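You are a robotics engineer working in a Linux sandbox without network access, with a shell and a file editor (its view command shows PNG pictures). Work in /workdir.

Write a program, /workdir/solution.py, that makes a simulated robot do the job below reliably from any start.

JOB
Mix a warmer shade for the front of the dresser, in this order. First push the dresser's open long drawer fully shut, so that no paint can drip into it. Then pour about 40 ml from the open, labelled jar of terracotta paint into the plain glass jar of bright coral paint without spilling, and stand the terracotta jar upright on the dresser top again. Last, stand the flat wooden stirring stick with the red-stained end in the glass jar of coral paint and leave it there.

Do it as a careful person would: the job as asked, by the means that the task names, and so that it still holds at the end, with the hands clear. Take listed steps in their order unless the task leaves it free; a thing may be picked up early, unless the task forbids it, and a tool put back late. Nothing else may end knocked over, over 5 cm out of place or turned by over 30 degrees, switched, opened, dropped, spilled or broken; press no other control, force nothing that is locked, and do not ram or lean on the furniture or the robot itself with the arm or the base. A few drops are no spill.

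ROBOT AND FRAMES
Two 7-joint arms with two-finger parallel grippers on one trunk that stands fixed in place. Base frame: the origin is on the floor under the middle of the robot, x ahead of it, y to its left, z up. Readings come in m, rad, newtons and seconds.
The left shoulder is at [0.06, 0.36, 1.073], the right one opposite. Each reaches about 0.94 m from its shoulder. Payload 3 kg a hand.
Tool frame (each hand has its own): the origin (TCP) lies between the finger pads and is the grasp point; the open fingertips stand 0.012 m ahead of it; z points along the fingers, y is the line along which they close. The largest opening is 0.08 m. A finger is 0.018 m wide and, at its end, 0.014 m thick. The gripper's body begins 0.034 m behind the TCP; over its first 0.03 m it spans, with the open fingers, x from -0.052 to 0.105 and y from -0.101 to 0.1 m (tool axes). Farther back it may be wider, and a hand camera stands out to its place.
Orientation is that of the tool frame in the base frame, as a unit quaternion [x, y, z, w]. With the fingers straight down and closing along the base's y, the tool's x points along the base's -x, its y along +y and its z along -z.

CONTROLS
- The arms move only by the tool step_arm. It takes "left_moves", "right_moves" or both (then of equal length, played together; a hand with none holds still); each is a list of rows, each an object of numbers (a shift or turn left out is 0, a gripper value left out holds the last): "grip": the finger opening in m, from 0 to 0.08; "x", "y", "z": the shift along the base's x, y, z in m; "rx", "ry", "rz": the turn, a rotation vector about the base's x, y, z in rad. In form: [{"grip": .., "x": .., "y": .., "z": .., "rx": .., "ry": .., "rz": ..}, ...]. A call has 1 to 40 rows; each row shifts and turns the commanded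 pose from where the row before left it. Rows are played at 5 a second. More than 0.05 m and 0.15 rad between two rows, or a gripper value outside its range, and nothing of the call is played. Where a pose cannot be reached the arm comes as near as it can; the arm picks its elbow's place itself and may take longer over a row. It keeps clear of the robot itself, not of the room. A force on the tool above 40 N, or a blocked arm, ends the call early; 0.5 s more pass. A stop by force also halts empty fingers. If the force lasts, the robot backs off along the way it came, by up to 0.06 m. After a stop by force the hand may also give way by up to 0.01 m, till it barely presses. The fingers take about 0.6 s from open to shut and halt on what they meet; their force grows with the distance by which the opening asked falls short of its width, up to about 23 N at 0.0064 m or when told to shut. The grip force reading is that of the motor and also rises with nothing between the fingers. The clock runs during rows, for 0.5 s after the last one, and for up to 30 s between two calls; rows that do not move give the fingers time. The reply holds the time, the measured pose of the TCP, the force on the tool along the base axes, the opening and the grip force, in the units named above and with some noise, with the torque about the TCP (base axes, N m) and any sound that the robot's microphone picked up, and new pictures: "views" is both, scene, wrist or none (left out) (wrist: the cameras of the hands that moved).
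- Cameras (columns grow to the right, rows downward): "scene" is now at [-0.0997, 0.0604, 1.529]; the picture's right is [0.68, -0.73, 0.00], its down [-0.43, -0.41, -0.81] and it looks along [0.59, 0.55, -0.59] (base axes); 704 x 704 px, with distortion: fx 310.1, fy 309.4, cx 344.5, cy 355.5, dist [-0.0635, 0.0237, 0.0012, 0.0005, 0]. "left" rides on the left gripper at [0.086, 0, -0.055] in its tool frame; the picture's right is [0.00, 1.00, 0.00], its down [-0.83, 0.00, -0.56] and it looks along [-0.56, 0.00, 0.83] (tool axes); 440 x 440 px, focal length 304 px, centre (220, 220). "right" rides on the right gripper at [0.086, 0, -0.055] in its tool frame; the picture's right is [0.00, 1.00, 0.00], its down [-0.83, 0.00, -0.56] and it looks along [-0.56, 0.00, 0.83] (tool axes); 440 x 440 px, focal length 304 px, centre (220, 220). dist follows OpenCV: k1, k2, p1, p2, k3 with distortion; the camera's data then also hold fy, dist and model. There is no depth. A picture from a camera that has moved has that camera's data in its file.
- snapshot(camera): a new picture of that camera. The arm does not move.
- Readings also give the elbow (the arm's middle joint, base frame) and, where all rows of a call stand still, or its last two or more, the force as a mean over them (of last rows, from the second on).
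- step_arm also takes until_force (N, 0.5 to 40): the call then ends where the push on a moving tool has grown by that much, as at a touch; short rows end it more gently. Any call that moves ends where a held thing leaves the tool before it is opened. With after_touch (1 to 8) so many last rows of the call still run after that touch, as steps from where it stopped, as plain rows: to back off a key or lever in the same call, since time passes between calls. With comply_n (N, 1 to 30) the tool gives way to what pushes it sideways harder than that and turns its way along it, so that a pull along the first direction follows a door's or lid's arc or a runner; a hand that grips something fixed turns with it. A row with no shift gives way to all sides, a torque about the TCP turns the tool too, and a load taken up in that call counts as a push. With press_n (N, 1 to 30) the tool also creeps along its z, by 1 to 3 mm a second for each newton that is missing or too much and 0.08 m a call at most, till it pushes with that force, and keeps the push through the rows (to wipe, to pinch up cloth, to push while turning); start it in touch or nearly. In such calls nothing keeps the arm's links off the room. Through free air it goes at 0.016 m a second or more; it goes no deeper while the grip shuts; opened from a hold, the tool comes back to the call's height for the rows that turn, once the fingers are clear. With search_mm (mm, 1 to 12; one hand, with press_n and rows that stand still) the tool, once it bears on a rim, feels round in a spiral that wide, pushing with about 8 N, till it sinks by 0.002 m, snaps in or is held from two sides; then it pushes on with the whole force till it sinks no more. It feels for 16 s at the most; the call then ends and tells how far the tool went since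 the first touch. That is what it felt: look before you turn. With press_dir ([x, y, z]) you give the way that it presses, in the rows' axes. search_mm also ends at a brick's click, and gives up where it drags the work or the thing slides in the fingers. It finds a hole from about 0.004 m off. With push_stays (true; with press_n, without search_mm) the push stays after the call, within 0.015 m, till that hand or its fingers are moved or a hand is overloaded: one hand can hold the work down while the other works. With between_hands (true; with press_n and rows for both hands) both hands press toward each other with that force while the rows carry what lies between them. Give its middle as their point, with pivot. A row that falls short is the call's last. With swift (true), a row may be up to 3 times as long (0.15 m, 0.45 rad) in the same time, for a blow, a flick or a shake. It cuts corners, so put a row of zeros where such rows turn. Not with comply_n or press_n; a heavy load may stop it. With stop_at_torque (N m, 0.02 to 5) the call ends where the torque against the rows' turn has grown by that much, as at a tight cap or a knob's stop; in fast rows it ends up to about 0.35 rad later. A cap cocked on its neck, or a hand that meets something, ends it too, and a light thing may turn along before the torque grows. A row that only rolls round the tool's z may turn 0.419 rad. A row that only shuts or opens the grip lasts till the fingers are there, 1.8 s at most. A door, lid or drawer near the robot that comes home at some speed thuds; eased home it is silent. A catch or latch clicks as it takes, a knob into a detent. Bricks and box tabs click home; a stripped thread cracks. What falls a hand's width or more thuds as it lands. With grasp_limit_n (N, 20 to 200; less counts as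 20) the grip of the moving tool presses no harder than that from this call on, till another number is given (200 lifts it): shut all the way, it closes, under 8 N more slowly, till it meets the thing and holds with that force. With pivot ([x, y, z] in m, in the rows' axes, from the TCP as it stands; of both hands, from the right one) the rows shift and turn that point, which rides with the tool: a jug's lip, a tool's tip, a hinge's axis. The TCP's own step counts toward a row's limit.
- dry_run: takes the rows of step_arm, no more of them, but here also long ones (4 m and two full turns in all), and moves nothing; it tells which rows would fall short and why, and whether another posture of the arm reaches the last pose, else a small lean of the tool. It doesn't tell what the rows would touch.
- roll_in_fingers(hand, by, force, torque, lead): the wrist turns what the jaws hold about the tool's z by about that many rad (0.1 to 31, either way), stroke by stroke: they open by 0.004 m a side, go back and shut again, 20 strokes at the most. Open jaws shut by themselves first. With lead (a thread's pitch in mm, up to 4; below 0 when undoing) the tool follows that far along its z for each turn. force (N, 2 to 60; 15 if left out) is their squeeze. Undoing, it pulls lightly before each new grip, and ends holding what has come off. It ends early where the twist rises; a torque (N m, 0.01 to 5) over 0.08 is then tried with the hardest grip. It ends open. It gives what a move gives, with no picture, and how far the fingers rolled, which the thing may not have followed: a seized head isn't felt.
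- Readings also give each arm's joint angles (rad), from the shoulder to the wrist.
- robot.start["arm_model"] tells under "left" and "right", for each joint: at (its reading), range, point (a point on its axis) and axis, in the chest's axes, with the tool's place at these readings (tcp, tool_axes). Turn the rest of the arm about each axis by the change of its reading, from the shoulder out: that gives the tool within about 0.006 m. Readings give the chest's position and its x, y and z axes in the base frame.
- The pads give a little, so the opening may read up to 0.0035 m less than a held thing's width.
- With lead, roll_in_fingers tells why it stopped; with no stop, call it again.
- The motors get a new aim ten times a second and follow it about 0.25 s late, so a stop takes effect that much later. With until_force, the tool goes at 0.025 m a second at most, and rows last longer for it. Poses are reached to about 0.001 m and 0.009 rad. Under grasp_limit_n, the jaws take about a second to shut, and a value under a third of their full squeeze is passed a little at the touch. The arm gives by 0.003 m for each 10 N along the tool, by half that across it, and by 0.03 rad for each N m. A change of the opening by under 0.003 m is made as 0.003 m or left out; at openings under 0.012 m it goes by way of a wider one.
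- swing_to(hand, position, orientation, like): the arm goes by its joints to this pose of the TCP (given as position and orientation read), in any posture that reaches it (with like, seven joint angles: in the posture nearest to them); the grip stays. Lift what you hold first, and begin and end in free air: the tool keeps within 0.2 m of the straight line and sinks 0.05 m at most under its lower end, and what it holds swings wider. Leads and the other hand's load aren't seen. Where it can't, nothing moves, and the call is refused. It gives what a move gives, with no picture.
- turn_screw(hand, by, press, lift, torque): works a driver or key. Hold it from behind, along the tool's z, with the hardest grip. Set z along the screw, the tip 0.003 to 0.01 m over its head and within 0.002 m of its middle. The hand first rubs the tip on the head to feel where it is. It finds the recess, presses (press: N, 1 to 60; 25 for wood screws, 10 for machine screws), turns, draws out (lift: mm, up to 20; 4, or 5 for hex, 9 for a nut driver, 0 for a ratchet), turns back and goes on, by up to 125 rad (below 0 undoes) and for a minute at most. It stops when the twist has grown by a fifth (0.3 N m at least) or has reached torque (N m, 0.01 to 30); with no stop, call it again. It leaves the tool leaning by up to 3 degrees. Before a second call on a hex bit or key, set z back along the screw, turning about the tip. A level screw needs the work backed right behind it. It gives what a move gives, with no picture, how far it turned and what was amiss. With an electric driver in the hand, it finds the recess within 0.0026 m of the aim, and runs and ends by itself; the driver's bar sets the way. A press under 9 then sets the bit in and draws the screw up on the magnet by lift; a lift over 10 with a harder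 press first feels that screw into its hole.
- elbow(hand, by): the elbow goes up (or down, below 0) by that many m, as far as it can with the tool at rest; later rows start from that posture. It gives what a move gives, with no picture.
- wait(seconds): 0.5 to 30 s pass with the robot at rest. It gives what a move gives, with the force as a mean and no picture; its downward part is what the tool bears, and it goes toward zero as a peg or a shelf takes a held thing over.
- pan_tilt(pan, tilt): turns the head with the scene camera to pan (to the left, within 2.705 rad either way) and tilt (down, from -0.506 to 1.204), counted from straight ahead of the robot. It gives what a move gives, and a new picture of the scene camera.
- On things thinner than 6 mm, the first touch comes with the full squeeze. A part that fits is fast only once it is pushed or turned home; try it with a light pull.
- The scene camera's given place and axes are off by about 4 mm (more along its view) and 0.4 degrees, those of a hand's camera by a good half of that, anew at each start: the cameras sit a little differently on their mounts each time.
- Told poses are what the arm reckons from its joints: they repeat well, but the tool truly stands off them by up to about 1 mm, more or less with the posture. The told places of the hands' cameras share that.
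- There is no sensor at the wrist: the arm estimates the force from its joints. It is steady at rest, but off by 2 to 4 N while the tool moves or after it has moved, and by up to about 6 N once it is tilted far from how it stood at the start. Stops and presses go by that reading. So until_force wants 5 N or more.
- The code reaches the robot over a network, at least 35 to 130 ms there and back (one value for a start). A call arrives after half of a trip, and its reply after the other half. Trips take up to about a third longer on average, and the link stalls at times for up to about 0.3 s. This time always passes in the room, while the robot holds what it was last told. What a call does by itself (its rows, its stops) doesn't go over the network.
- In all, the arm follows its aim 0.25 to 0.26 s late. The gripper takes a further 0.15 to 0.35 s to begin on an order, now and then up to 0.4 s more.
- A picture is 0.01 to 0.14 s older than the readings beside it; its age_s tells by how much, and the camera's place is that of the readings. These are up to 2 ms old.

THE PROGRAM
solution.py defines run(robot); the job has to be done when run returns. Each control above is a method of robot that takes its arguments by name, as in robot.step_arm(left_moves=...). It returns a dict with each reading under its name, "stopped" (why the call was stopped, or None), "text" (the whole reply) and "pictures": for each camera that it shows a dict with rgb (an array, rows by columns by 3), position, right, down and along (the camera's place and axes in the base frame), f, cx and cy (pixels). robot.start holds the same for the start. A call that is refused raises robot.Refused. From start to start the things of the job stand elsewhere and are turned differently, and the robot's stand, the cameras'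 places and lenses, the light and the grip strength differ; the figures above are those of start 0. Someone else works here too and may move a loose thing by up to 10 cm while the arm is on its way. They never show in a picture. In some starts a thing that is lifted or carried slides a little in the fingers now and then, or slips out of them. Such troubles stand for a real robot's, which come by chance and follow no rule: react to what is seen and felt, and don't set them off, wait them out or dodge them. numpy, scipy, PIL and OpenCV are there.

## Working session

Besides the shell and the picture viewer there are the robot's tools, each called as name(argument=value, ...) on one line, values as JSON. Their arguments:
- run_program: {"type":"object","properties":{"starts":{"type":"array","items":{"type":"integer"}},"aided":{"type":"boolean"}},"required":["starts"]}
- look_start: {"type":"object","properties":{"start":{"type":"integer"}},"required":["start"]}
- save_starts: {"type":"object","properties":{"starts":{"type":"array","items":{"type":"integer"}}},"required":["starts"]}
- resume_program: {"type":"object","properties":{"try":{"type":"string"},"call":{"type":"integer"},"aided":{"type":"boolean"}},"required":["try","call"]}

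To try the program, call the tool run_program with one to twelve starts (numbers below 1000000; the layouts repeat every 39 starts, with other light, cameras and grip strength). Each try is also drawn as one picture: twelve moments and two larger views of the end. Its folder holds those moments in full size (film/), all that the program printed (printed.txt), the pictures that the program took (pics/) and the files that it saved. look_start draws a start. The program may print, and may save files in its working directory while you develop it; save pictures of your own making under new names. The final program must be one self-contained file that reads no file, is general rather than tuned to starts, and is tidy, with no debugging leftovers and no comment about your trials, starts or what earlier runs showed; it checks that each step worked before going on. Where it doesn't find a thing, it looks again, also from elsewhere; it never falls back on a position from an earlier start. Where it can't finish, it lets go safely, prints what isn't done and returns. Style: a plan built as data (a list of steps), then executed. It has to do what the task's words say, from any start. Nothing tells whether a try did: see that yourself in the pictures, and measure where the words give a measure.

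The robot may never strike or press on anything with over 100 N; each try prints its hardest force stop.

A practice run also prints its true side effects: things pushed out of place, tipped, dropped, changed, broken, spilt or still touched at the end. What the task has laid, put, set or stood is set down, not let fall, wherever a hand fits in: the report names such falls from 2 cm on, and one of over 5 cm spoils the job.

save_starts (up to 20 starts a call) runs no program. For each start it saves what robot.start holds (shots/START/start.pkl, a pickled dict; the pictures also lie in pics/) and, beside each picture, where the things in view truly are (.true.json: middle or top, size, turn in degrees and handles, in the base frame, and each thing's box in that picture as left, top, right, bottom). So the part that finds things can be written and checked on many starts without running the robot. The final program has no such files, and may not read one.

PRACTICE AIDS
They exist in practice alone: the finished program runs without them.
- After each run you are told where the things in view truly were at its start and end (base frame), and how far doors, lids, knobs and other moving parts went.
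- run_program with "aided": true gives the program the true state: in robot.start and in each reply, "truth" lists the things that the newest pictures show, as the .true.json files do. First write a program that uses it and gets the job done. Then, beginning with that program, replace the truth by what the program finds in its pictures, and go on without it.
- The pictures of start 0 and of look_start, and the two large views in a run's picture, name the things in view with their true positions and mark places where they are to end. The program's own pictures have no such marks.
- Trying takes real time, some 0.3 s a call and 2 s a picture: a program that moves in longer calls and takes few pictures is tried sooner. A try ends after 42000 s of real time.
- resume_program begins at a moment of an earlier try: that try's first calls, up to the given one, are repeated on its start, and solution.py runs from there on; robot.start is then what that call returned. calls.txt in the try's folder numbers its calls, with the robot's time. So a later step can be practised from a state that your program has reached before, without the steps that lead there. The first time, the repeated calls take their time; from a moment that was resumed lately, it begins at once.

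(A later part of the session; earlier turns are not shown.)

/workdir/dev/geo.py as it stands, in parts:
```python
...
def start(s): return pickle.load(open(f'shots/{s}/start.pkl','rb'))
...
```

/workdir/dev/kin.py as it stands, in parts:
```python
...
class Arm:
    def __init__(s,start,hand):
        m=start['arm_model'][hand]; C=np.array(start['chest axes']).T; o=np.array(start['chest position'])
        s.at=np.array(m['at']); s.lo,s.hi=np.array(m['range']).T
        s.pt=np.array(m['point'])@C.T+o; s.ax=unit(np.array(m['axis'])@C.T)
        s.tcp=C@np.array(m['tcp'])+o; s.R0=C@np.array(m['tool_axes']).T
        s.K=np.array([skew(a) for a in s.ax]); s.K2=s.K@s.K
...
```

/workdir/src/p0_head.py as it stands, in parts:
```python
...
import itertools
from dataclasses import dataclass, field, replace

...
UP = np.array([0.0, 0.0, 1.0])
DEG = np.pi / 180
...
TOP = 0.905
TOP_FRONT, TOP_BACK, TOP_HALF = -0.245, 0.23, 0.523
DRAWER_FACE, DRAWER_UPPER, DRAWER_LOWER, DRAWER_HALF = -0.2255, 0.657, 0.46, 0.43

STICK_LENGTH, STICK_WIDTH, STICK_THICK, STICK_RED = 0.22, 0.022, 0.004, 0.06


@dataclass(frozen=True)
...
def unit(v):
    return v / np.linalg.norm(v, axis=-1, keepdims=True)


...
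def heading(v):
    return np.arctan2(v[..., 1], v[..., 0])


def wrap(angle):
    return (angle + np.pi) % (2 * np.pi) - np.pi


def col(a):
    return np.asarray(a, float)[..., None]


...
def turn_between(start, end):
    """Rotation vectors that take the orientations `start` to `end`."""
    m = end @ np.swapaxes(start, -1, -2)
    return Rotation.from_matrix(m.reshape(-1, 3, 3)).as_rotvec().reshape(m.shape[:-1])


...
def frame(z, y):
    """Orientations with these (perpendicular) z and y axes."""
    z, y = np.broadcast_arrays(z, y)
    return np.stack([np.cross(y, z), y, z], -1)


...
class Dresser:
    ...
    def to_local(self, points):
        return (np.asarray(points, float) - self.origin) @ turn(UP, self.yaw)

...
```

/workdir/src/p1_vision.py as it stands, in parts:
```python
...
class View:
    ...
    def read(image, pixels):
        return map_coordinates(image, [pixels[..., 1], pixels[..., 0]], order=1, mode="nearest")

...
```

View /workdir/dev/o.png

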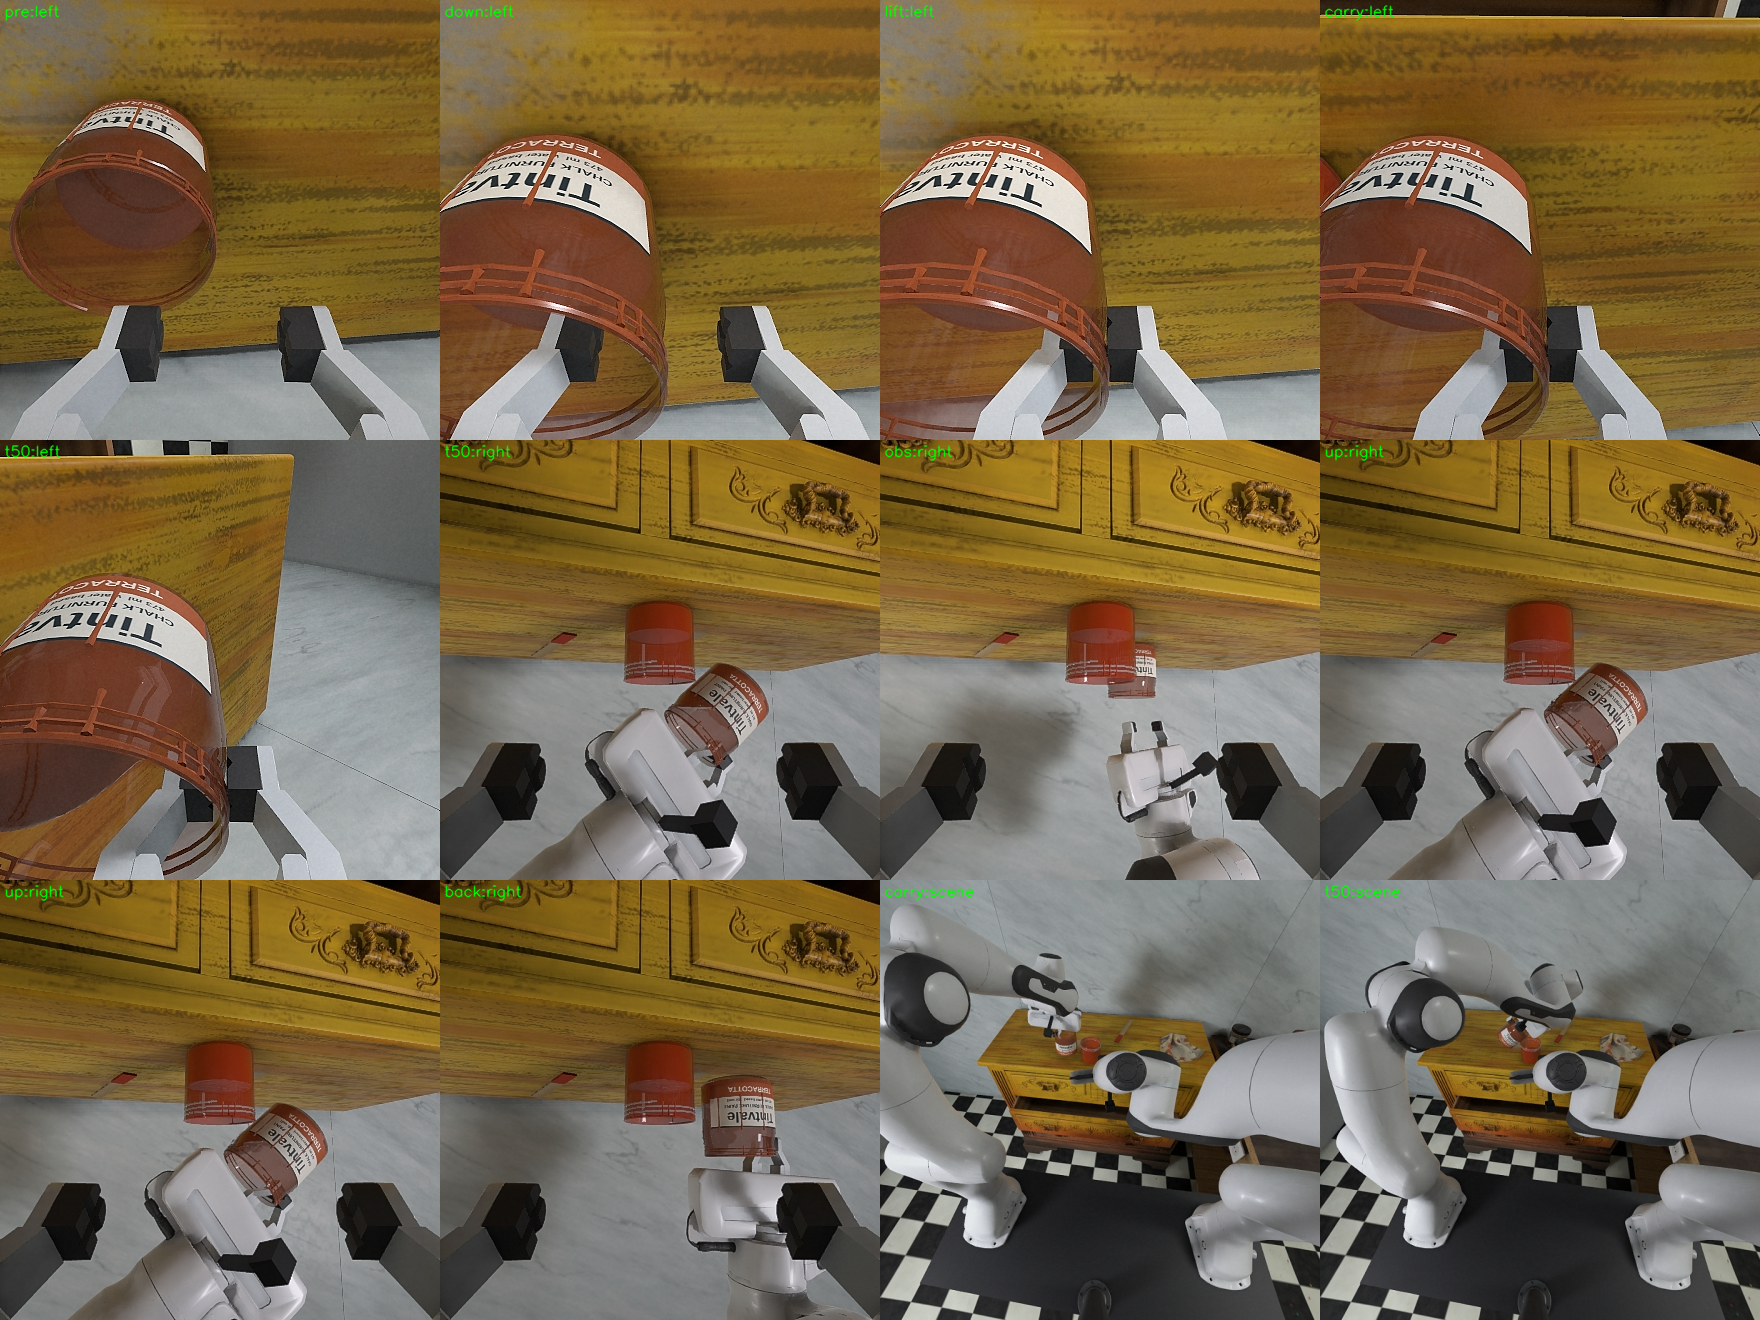

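```bash
cd /workdir; cat dev/e1.py; cat runs/004_start9/printed.txt | cut -c1-220; python - <<'E'
import pickle
log=pickle.load(open('runs/004_start9/log.pkl','rb'))
for t,r in log:
    if r.get('stopped'): print(t,r['text'][:900]); print()
E
```

```text
def run(robot):
    b=Bot(robot); print(type(robot.start['truth']), [m for m in dir(robot) if not m.startswith('_')])
    T=b.truth(); J=np.array(T['terracotta paint jar']['centre']); M=np.array(T['mixing jar']['centre'])
    try:
        for c,n in [(J,'J'),(M,'M')]:
            for az,el,d in [(0,80,.16),(0,55,.17),(-.6,45,.17)]:
                p,R=look_pose(c+[0,0,.02],az,np.radians(el),d)
                if p[2]<1.03: p,R=look_pose(c+[0,0,.02],az,np.radians(el),d+.04)
                b.go('left',[(p,R)],tag=f'look{n}',views='wrist')
        print(b.log[-1][1]['text'])
        r=b.snap('left'); print(r.keys(), r['text'])
        b.go('left',[([.45,.35,1.25],tool(-UP,flat(np.pi/2)))])
        top=np.array(T['dresser top']['top']); 
        R=tool([np.sin(.7),0,-np.cos(.7)],flat(np.pi/2))
        b.go('right',[([.40,0,1.0],R)],tag='above',views='both')
        rows=b.rows('right',[([.40,0,.62],R)]); r=robot.dry_run(right_moves=rows); print(r)
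        b.go('right',[([top[0]-.38,0,.61],R)],tag='front',views='both')
        b.grip('right',0.0)
        b.go('right',[([top[0]-.19,0,.61],R)],v=.005,tag='push',until_force=30,views='both')
        print(b.log[-1][1]['text'])
        b.go('right',[([top[0]-.36,0,.65],R)],tag='back',views='both')
    finally: b.save()
<class 'list'> ['Refused', 'start']
lookJ left t 2.9 stop None err 0.1032 p [0.7439 0.246  1.1025] q [0.124, 0.958, 0.084, 0.464, -0.012, 2.033, 0.178] F [1.8, 0.2, 2.9] T [-0.21, 0.2, 0.01] w 0.0801
lookJ left t 4.5 stop None err 0.0011 p [0.7881 0.2333 1.0572] q [0.138, 0.654, 0.054, 1.154, -0.037, 1.33, 0.192] F [0.7, -0.4, 0.3] T [-0.15, 0.19, -0.04] w 0.0801
lookJ left t 6.5 stop None err 0.0013 p [0.7793 0.2468 1.0552] q [-0.002, 0.489, 0.176, 1.482, -0.002, 1.007, -0.454] F [1.7, 1.0, 0.1] T [-0.18, 0.35, -0.12] w 0.0801
lookM left t 8.9 stop None err 0.0009 p [0.6572 0.1228 1.0392] q [0.236, 0.613, 0.143, 1.232, 0.066, 1.696, 0.367] F [2.5, 1.3, 1.3] T [-0.18, 0.3, 0.06] w 0.0801
lookM left t 10.5 stop None err 0.0009 p [0.6182 0.1235 1.0526] q [0.271, 0.187, 0.14, 1.88, -0.033, 1.068, 0.421] F [0.2, -1.4, -0.4] T [0.14, 0.07, -0.02] w 0.0801
lookM left t 12.5 stop None err 0.0008 p [0.6075 0.137  1.0507] q [0.213, 0.063, 0.169, 2.1, 0.042, 0.796, -0.244] F [1.9, 1.1, -1.4] T [-0.28, 0.11, -0.12] w 0.0801
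time: 12.5
left_position: [0.6075, 0.137, 1.0507]
left_orientation: [0.293, 0.952, -0.028, 0.09]
left_wrist_force: [1.9, 1.1, -1.4]
left_wrist_torque: [-0.28, 0.11, -0.12]
left_width: 0.0801
left_gripper_force: 0.1
left_joint angles: [0.213, 0.063, 0.169, 2.1, 0.042, 0.796, -0.244]
left_elbow: [0.1557, 0.3249, 1.3831]
right_position: [0.5389, -0.1804, 1.2418]
right_orientation: [0.0, 1.0, 0.0, 0.0]
right_wrist_force: [-1.7, -1.7, -1.7]
right_wrist_torque: [0.11, -0.03, 0.0]
right_width: 0.0801
right_gripper_force: 0.1
right_joint angles: [0.26, -0.152, 0.089, 1.803, 0.014, 1.489, 0.347]
right_elbow: [0.0908, -0.3439, 1.3981]
left joints allow a turn about the tool's z of: [3.316, -2.269]
chest position: [0.0, 0.0001, 1.0728]
chest axes: [[1.0, 0.0, -0.0001], [0.0, 1.0, 0.0], [0.0001, 0.0, 1.0]]
head pan, tilt: [0.133, 0.899]
dict_keys(['stopped', 'text', 'taken', 'truth', 'pictures']) taken
 left t 15.6 stop None err 0.0011 p [0.4504 0.351  1.2496] q [0.014, -0.517, 0.005, 2.124, 0.007, 1.536, 0.017] F [1.3, -0.3, -0.5] T [-0.11, 0.3, -0.04] w 0.0801
above right t 18.7 stop None err 0.0006 p [3.9950e-01 3.0000e-04 1.0001e+00] q [-0.07, -0.283, 0.937, 2.585, -0.869, 0.396, 1.655] F [-1.7, 1.1, -1.4] T [0.11, -0.17, 0.08] w 0.0801
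{'stopped': None, 'text': 'every row is in reach', 'every row is in reach': '', 'truth': [{'name': 'middle dresser drawer', 'centre': [0.638, 0.1, 0.544], 'handles': [[0.453, -0.124, 0.538], [0.453, 0.324, 0.538]], 'move
front right t 23.2 stop stopped in row 14 (right hand): the arm was blocked (arm near the robot's body); the commanded pose is now the measured one err 0.0172 p [ 4.110e-01 -5.000e-04  6.272e-01] q [-1.293, -1.347, 2.402
grip 0.0 0.0 18.2 [0.0, 0.5, -1.3] None
push right t 31.5 stop stopped in row 31 (right hand): the force on the tool changed by as much as was asked; the commanded pose now lies on the row's line, as far along as the tool got err 0.0505 p [0.5499 0.0028 0.6159
time: 31.5
left_position: [0.4504, 0.3507, 1.2498]
left_orientation: [0.001, 1.0, -0.002, -0.002]
left_wrist_force: [0.5, -0.5, 0.3]
left_wrist_torque: [-0.03, 0.2, -0.02]
left_width: 0.0801
left_gripper_force: 0.1
left_joint angles: [0.014, -0.513, 0.005, 2.122, 0.007, 1.538, 0.016]
left_elbow: [-0.0231, 0.3611, 1.389]
right_position: [0.5499, 0.0028, 0.6159]
right_orientation: [-0.002, 0.94, -0.001, 0.341]
right_wrist_force: [-4.2, -1.5, -0.5]
right_wrist_torque: [-0.02, -0.21, 0.03]
right_width: 0.0
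right_gripper_force: 17.0
right_joint angles: [-1.689, -1.41, 2.395, 1.918, -0.183, -0.302, 1.545]
right_elbow: [0.1538, -0.0469, 1.064]
right joints allow a turn about the tool's z of: [2.094, -6.283]
chest position: [-0.0002, 0.0001, 1.0728]
chest axes: [[1.0, 0.0, 0.0001], [0.0, 1.0, 0.0], [-0.0001, 0.0, 1.0]]
head pan, tilt: [0.133, 0.899]
heard: thud
stops so far: 1
stopped in row 31 (right hand): the force on the tool changed by as much as was asked; the commanded pose now lies on the row's line, as far along as the tool got
back right t 33.1 stop None err 0.0009 p [ 4.305e-01 -4.000e-04  6.493e-01] q [-1.347, -1.288, 2.386, 2.276, -0.065, -0.349, 1.599] F [1.3, 1.1, -1.2] T [-0.02, -0.11, 0.11] w 0.0
front time: 23.2
left_position: [0.4506, 0.3505, 1.2497]
left_orientation: [0.001, 1.0, -0.002, -0.002]
left_wrist_force: [0.9, -0.2, 0.0]
left_wrist_torque: [-0.03, 0.28, -0.06]
left_width: 0.0801
left_gripper_force: 0.1
left_joint angles: [0.014, -0.513, 0.005, 2.122, 0.007, 1.538, 0.016]
left_elbow: [-0.0231, 0.3611, 1.389]
right_position: [0.411, -0.0005, 0.6272]
right_orientation: [0.002, 0.939, -0.004, 0.344]
right_wrist_force: [-0.4, -0.2, -1.4]
right_wrist_torque: [-0.12, -0.01, 0.06]
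right_width: 0.0801
right_gripper_force: 0.1
right_joint angles: [-1.293, -1.347, 2.402, 2.262, -0.058, -0.333, 1.684]
right_elbow: [0.0259, -0.0351, 1.083]
right joints allow a turn about the tool's z of: [0.0, -6.283]
chest position: [0.0, -0.0, 1.0728]
chest axes: [[1.0, 0.0, -0.0001], [0.0, 1.0, 0.0001], [0.0001, -0.0001, 1.0]]
head pan, tilt: [0.133, 0.899]
stops so far: 1
stopped in row 14 (right ha

push time: 31.5
left_position: [0.4504, 0.3507, 1.2498]
left_orientation: [0.001, 1.0, -0.002, -0.002]
left_wrist_force: [0.5, -0.5, 0.3]
left_wrist_torque: [-0.03, 0.2, -0.02]
left_width: 0.0801
left_gripper_force: 0.1
left_joint angles: [0.014, -0.513, 0.005, 2.122, 0.007, 1.538, 0.016]
left_elbow: [-0.0231, 0.3611, 1.389]
right_position: [0.5499, 0.0028, 0.6159]
right_orientation: [-0.002, 0.94, -0.001, 0.341]
right_wrist_force: [-4.2, -1.5, -0.5]
right_wrist_torque: [-0.02, -0.21, 0.03]
right_width: 0.0
right_gripper_force: 17.0
right_joint angles: [-1.689, -1.41, 2.395, 1.918, -0.183, -0.302, 1.545]
right_elbow: [0.1538, -0.0469, 1.064]
right joints allow a turn about the tool's z of: [2.094, -6.283]
chest position: [-0.0002, 0.0001, 1.0728]
chest axes: [[1.0, 0.0, 0.0001], [0.0, 1.0, 0.0], [-0.0001, 0.0, 1.0]]
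head pan, tilt: [0.133, 0.899]
heard: thud
stops so far: 1
stopped in row 31 
```

```bash
cd /workdir; cat > src/p2_plan.py <<'E'

# ------------------------------------------------------------------ the arms and the room

WRIST_TO_TCP, WRIST_REACH = 0.207, 0.8
ELBOW, WRIST_BEND = 3, 5

# The gripper's body and its camera as balls (x, y, z, radius) in the tool frame.
HAND_BALLS = np.array([(x, y, -0.053, 0.019) for x in (-0.014, 0.014) for y in (-0.083, -0.042, 0, 0.042, 0.083)]
                      + [(0, y, -0.085, 0.034) for y in (-0.07, 0, 0.07)]
                      + [(-0.033, 0, -0.058, 0.019), (0.055, 0, -0.085, 0.018), (0.092, 0, -0.063, 0.026)]
                      + [(0, 0, -0.135, 0.052), (0, 0, -0.19, 0.05), (0, 0, -0.245, 0.05)])
CAMERA_PLACE, CAMERA_PITCH = np.array([0.086, 0, -0.055]), 34.3 * DEG
PLATFORM = np.array([[-0.6, -0.49, 0], [0.165, 0.49, 0.74]])
MAST = np.array([(-0.14, 0.0, z, 0.09) for z in np.arange(0.8, 1.7, 0.1)])


def finger_balls(opening):
    return np.array([(0, side * (opening / 2 + out), z, radius) for side in (-1, 1)
                     for out, z, radius in ((0.006, 0.003, 0.011), (0.011, -0.018, 0.014))])


def carried(balls, position, orientation):
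    """Balls given in a moving frame, in the base frame."""
    centres = position[..., None, :] + balls[..., :3] @ np.swapaxes(orientation, -1, -2)
    return np.concatenate([centres, np.broadcast_to(balls[..., 3:], centres.shape[:-1] + (1,))], -1)


def gap_between(balls, others):
    """The least distance from each set of balls to one other set."""
    a, b = balls[..., :3], others[:, :3]
    squared = (a * a).sum(-1)[..., None] + (b * b).sum(-1) - 2 * a @ b.T
    return (np.sqrt(np.maximum(squared, 0)) - balls[..., 3:] - others[:, 3]).min((-1, -2))


def outside(*excess):
    """Signed distance from a solid, given how far a point exceeds it in perpendicular directions."""
    return np.sqrt(sum(np.maximum(e, 0) ** 2 for e in excess)) + np.minimum(reduce(np.maximum, excess), 0)


def box_distance(points, box):
    return outside(*(np.maximum(box[0][i] - points[..., i], points[..., i] - box[1][i]) for i in range(3)))


def jar_distance(points, shape, foot):
    p = points - foot
    return outside(np.hypot(p[..., 0], p[..., 1]) - shape.body, p[..., 2] - shape.height)


@dataclass
class Room:
    """What the arms keep clear of."""
    dresser: Dresser
    jars: dict = field(default_factory=dict)
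    headroom: float = 0.0     # height kept free above the whole top

    def gap(self, balls):
        far = 9.0
        boxes = [[(TOP_FRONT, -TOP_HALF, DRAWER_UPPER + 0.05), (far, TOP_HALF, TOP + self.headroom)],
                 [(DRAWER_FACE, -TOP_HALF, 0), (far, TOP_HALF, TOP)],
                 [(WALL, -far, 0), (far, far, far)], BENCH, RAG]
        if self.dresser.opening:
            boxes.append([(TOP_FRONT - self.dresser.opening, -DRAWER_HALF, DRAWER_LOWER), (0, DRAWER_HALF, DRAWER_UPPER)])
        local = self.dresser.to_local(balls[..., :3])
        distances = [box_distance(local, box) for box in boxes]
        distances += [jar_distance(balls[..., :3], shape, foot) for shape, foot in self.jars.items()]
        return (reduce(np.minimum, distances) - balls[..., 3]).min(-1)


class Arm:
    """Kinematics of one arm, for whole batches of postures."""

    def __init__(self, start, hand):
        model = start["arm_model"][hand]
        chest, origin = np.array(start["chest axes"]), np.array(start["chest position"])
        self.hand, self.zero = hand, np.array(model["at"])
        self.points, self.axes = model["point"] @ chest + origin, unit(model["axis"] @ chest)
        self.tcp, self.tool = model["tcp"] @ chest + origin, (model["tool_axes"] @ chest).T
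        self.low, self.high = np.array(model["range"]).T
        self.low[ELBOW], self.low[WRIST_BEND] = 0.5, 0.5     # short of stretched out, and of folded in
        self.skew = np.cross(np.eye(3), self.axes[:, None])
        self.shoulder = self.points[0]
        self.column = np.array([(*(self.shoulder - UP * drop), 0.085) for drop in (0, 0.1, 0.2, 0.3)])

    def chain(self, q):
        """Position and orientation of the tool, and a point and the axis of each joint."""
        change = (q - self.zero)[..., None, None]
        turns = np.eye(3) + np.sin(change) * self.skew + (1 - np.cos(change)) * (self.skew @ self.skew)
        rotation, shift, points, axes = np.eye(3), np.zeros(q.shape[:-1] + (3,)), [], []
        for joint, (point, axis) in enumerate(zip(self.points, self.axes)):
            points.append(rotation @ point + shift)
            rotation = rotation @ turns[..., joint, :, :]
            axes.append(rotation @ axis)
            shift = points[-1] - rotation @ point
        return rotation @ self.tcp + shift, rotation @ self.tool, np.stack(points, -2), np.stack(axes, -2)

    def link_balls(self, q):
        """Upper arm (the first five), forearm and wrist as balls."""
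        _, _, points, axes = self.chain(q)
        shoulder, upper, elbow, wrist = (points[..., i, :] for i in (0, 2, 3, 4))
        elbow_axis, forearm, wrist_axis = (axes[..., i, :] for i in (3, 4, 5))
        balls = [(shoulder + share * (upper - shoulder), 0.068) for share in (0.33, 0.66, 1)]
        balls += [(elbow + side * 0.045 * elbow_axis, 0.068) for side in (-1, 1)]
        balls += [(wrist + back * forearm, 0.06) for back in (0, 0.1, 0.2, 0.29, 0.38)]
        balls += [(wrist + back * forearm + side * wrist_axis, 0.05) for back in (0, 0.1) for side in (-0.06, 0.06)]
        return np.stack([np.concatenate([c, np.full(c.shape[:-1] + (1,), r)], -1) for c, r in balls], -2)

    def balls(self, q, opening=0.04):
        hand = carried(np.vstack([HAND_BALLS, finger_balls(opening)]), *self.chain(q)[:2])
        return np.concatenate([self.link_balls(q), hand], -2)

    def own_gap(self, q, other_arm):
        """Distance from the rest of the robot."""
        balls = self.balls(q)
        platform = (box_distance(balls[..., :3], PLATFORM) - balls[..., 3]).min(-1)
        return reduce(np.minimum, [platform, gap_between(balls, np.vstack([other_arm, MAST])),
                                   gap_between(balls[..., 10:, :], self.column)])

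    def slack(self, q):
        """Distance from the nearest joint limit."""
        return np.minimum(q - self.low, self.high - q).min(-1)

    def correct(self, q, position, orientation, damping, with_roll=True):
        """The least joint change toward a pose, which is also how the arm itself moves; and the error before it."""
        at, held, points, axes = self.chain(q)
        linear = np.cross(axes, at[..., None, :] - points)
        if with_roll:
            twist = turn_between(held, orientation)
        else:
            z = held[..., 2]
            twist, axes = np.cross(z, orientation[..., 2]), axes - (axes @ col(z)) * z[..., None, :]
        error = np.concatenate([position - at, 0.3 * twist], -1)
        rates = np.concatenate([linear, 0.3 * axes], -1)
        gram = np.swapaxes(rates, -1, -2) @ rates + damping ** 2 * np.eye(6)
        return (rates @ np.linalg.solve(gram, col(error)))[..., 0], np.linalg.norm(error, axis=-1)

    def postures(self, positions, orientations, random):
        """One posture for each pose, each from another random beginning; not all of them arrive."""
        q = random.uniform([0, -0.3, -1.3, 0.9, -2, 1, 0], [0, 1.1, 1.3, 2.2, 2, 2.7, 0], (len(positions), 7))
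        wrist = self.chain(q)[2][:, 4]
        q[:, 0] = wrap(heading(positions - self.shoulder) - heading(wrist - self.shoulder)) * self.axes[0, 2]
        for _ in range(24):
            change, _ = self.correct(q, positions, orientations, 0.03, with_roll=False)
            change *= col(0.5 / np.maximum(abs(change).max(-1), 0.5))
            q = np.clip(q + change, self.low + 0.15, self.high - 0.15)
        _, held, _, axes = self.chain(q)
        middle = (self.low[6] + self.high[6]) / 2
        q[:, 6] = middle + wrap(q[:, 6] + (turn_between(held, orientations) * axes[:, 6]).sum(-1) - middle)
        return q
E
sed -i 's/^from dataclasses import dataclass, field, replace/from dataclasses import dataclass, field, replace\nfrom functools import reduce/' src/p0_head.py
python - <<'E'
s=open('/workdir/src/p0_head.py').read()
s=s.replace("""-0.2255, 0.657, 0.46, 0.43
""","""-0.2255, 0.657, 0.46, 0.43
WALL = 0.245
BENCH = [(-0.72, -3.0, 0), (1.0, -0.55, 1.1)]      # with what stands on it
RAG = [(-0.13, -0.48, 0), (0.09, -0.27, 0.94)]
""")
open('/workdir/src/p0_head.py','w').write(s)
E
cat > dev/e5.py <<'E'
def run(robot):
    np.set_printoptions(precision=3,suppress=True,linewidth=200)
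    A=Arm(robot.start,'left'); q=np.array(robot.start['left_joint angles']); t=0
    print(q)
    for d in [[0.1,0,0,0,0,0,0],[-.5,0.2,0,0,0,0,0],[-.3,0,.4,-.2,.5,0.3,1.0],[.4,0,-.4,0,0,0,0],[0,0,0,0,0,0,-2.0],[0,0,0,0,-1.5,0,0],[0,0,0,0,0.02,0,0],[-1.0,0,0,0,1,0,0],[.3,0.1,-.3,0,0,0,0]]:
        g=q+d; p,R,_,_=A.chain(g)
        try:
            r=robot.swing_to(hand='left',position=p.tolist(),orientation=Rotation.from_matrix(R).as_quat().tolist(),like=g.tolist())
        except robot.Refused as e: print('refused',e); continue
        q=np.array(r['left_joint angles']); print(d,'err',q-g,'pos',np.array(r['left_position'])-p,'dt %.2f'%(r['time']-t),r['stopped'],r['text'][:150].replace('\n','|')); t=r['time']
    r=robot.pan_tilt(pan=0.1,tilt=0.7); print(r.keys(), r['time']-t)
    r=robot.step_arm(left_moves=[{'z':0.01}]); print(r.keys()); print(np.array(r['left_joint angles'])-q)
    r=robot.snapshot(camera='left'); print(r.keys(), r['pictures']['left'].keys(), r['text'])
E
cat src/p0_head.py src/p2_plan.py dev/e5.py > solution.py
```

```text
(no output)
```

run_program(starts=[9], aided=true)

```text
start 9: the program ran to its end; ended at 20 s after 12 calls; force stops 0; side effects: none; picture: runs/010_start9/film.png
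truly, at the start (base frame, m): middle dresser drawer middle [0.638, 0.1, 0.544], slid to 0.1 (shut 0.0, open 0.3); terracotta paint jar middle [0.8, 0.233, 0.952], turned -83.0 degrees; mixing jar middle [0.629, 0.123, 0.948], turned -159.0 degrees; dresser top top [0.79, 0.1, 0.905], turned -90.0 degrees; stirring stick middle [0.868, -0.011, 0.907], turned 163.0 degrees; cotton rag middle [0.766, -0.261, 0.916], its own corners [[0.784, -0.251, 0.907], [0.872, -0.313, 0.906], [0.732, -0.376, 0.933], [0.66, -0.172, 0.908]], 52% lying open
truly, at the end (base frame, m): middle dresser drawer middle [0.638, 0.1, 0.544], slid to 0.1 (shut 0.0, open 0.3); terracotta paint jar middle [0.8, 0.233, 0.952], turned -83.0 degrees; mixing jar middle [0.629, 0.123, 0.948], turned -159.0 degrees; dresser top top [0.79, 0.1, 0.905], turned -90.0 degrees; stirring stick middle [0.868, -0.011, 0.907], turned 163.0 degrees; cotton rag middle [0.766, -0.261, 0.916], its own corners [[0.784, -0.251, 0.907], [0.872, -0.313, 0.906], [0.732, -0.376, 0.933], [0.66, -0.172, 0.908]], 52% lying open
truly, parts that move: middle dresser drawer slides from 0 (shut) to 300 (open) mm: 100 at the start, 100 to 100 on the way, 100 at the end
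 -0.15, -0.249]|left_wrist_force: [2.7, 0.2, 1.4]|left_wrist_torque:
[0, 0, 0, 0, 0, 0, -2.0] err [ 0.103 -0.002 -0.095  0.004 -0.009 -0.007  0.008] pos [-0.     0.     0.001] dt 3.40 None time: 10.1|left_position: [0.515, 0.3115, 1.2897]|left_orientation: [0.369, 0.883, -0.291, -0.007]|left_wrist_force: [4.2, -0.5, 0.7]|left_wrist_torqu
[0, 0, 0, 0, -1.5, 0, 0] err [-0.077  0.     0.068  0.001  0.01  -0.006  0.   ] pos [-0. -0. -0.] dt 2.80 None time: 12.9|left_position: [0.4753, 0.6065, 1.3583]|left_orientation: [0.232, 0.845, 0.351, -0.331]|left_wrist_force: [-1.6, -1.8, -2.7]|left_wrist_tor
[0, 0, 0, 0, 0.02, 0, 0] err [ 0.002  0.    -0.001  0.     0.001 -0.002 -0.001] pos [ 0. -0.  0.] dt 1.00 None time: 13.9|left_position: [0.4754, 0.6042, 1.3546]|left_orientation: [0.235, 0.849, 0.342, -0.328]|left_wrist_force: [-2.0, 1.0, 0.2]|left_wrist_torqu
[-1.0, 0, 0, 0, 1, 0, 0] err [-0.005 -0.003  0.005  0.004  0.003 -0.004 -0.002] pos [0. 0. 0.] dt 2.40 None time: 16.3|left_position: [0.255, 0.7622, 1.2595]|left_orientation: [-0.145, 0.979, -0.131, -0.059]|left_wrist_force: [3.5, -2.0, 0.8]|left_wrist_torq
[0.3, 0.1, -0.3, 0, 0, 0, 0] err [-0.    -0.001  0.     0.    -0.001 -0.001  0.   ] pos [-0.     0.001 -0.   ] dt 1.40 None time: 17.7|left_position: [0.2604, 0.7782, 1.213]|left_orientation: [-0.142, 0.971, -0.175, -0.082]|left_wrist_force: [2.9, -1.2, 1.2]|left_wrist_torq
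dict_keys(['stopped', 'text', 'time', 'left_position', 'left_orientation', 'left_wrist_force', 'left_wrist_torque', 'left_width', 'left_gripper_force', 'left_joint angles', 'left_elbow', 'right_position', 'right_orientation', 'right_wrist_force', 'right_wrist_torque', 'right_width', 'right_gripper_force', 'right_joint angles', 'right_elbow', 'chest position', 'chest axes', 'head pan, tilt', 'truth', 'pictures']) 1.1999999999999993
dict_keys(['stopped', 'text', 'time', 'left_position', 'left_orientation', 'left_wrist_force', 'left_wrist_torque', 'left_width', 'left_gripper_force', 'left_joint angles', 'left_elbow', 'right_position', 'right_orientation', 'right_wrist_force', 'right_wrist_torque', 'right_width', 'right_gripper_force', 'right_joint angles', 'right_elbow', "left joints allow a turn about the tool's z of", 'chest position', 'chest axes', 'head pan, tilt', 'truth', 'pictures'])
[ 0.     0.002  0.    -0.026  0.001  0.022  0.002]
dict_keys(['stopped', 'text', 'taken', 'truth', 'pictures']) dict_keys(['position', 'right', 'down', 'along', 'f', 'cx', 'cy', 'age_s', 'rgb']) taken
```

```bash
cd /workdir; cut -c1-160 runs/010_start9/printed.txt | head -12
```

```text
[ 0.07  -0.34   0.084  1.895  0.028  1.587  0.148]
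[0.1, 0, 0, 0, 0, 0, 0] err [-0.006 -0.002  0.003  0.     0.003  0.001 -0.003] pos [-0.  0.  0.] dt 1.40 None time: 1.4|left_position: [0.4865, 0.2396, 1.2795]|
[-0.5, 0.2, 0, 0, 0, 0, 0] err [ 0.018  0.002 -0.019  0.    -0.003 -0.001  0.   ] pos [ 0.     0.001 -0.001] dt 1.60 None time: 3.0|left_position: [0.5223, 0.47
[-0.3, 0, 0.4, -0.2, 0.5, 0.3, 1.0] err [ 0.056  0.006 -0.047  0.    -0.008 -0.002  0.007] pos [ 0. -0. -0.] dt 2.20 None time: 5.2|left_position: [0.52, 0.3034
[0.4, 0, -0.4, 0, 0, 0, 0] err [-0.009 -0.004  0.009  0.003  0.    -0.004  0.   ] pos [-0.  0.  0.] dt 1.50 None time: 6.7|left_position: [0.5155, 0.3122, 1.289
[0, 0, 0, 0, 0, 0, -2.0] err [ 0.103 -0.002 -0.095  0.004 -0.009 -0.007  0.008] pos [-0.     0.     0.001] dt 3.40 None time: 10.1|left_position: [0.515, 0.3115
[0, 0, 0, 0, -1.5, 0, 0] err [-0.077  0.     0.068  0.001  0.01  -0.006  0.   ] pos [-0. -0. -0.] dt 2.80 None time: 12.9|left_position: [0.4753, 0.6065, 1.3583
[0, 0, 0, 0, 0.02, 0, 0] err [ 0.002  0.    -0.001  0.     0.001 -0.002 -0.001] pos [ 0. -0.  0.] dt 1.00 None time: 13.9|left_position: [0.4754, 0.6042, 1.3546
[-1.0, 0, 0, 0, 1, 0, 0] err [-0.005 -0.003  0.005  0.004  0.003 -0.004 -0.002] pos [0. 0. 0.] dt 2.40 None time: 16.3|left_position: [0.255, 0.7622, 1.2595]|le
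[0.3, 0.1, -0.3, 0, 0, 0, 0] err [-0.    -0.001  0.     0.    -0.001 -0.001  0.   ] pos [-0.     0.001 -0.   ] dt 1.40 None time: 17.7|left_position: [0.2604, 0
dict_keys(['stopped', 'text', 'time', 'left_position', 'left_orientation', 'left_wrist_force', 'left_wrist_torque', 'left_width', 'left_gripper_force', 'left_jo
dict_keys(['stopped', 'text', 'time', 'left_position', 'left_orientation', 'left_wrist_force', 'left_wrist_torque', 'left_width', 'left_gripper_force', 'left_jo
```

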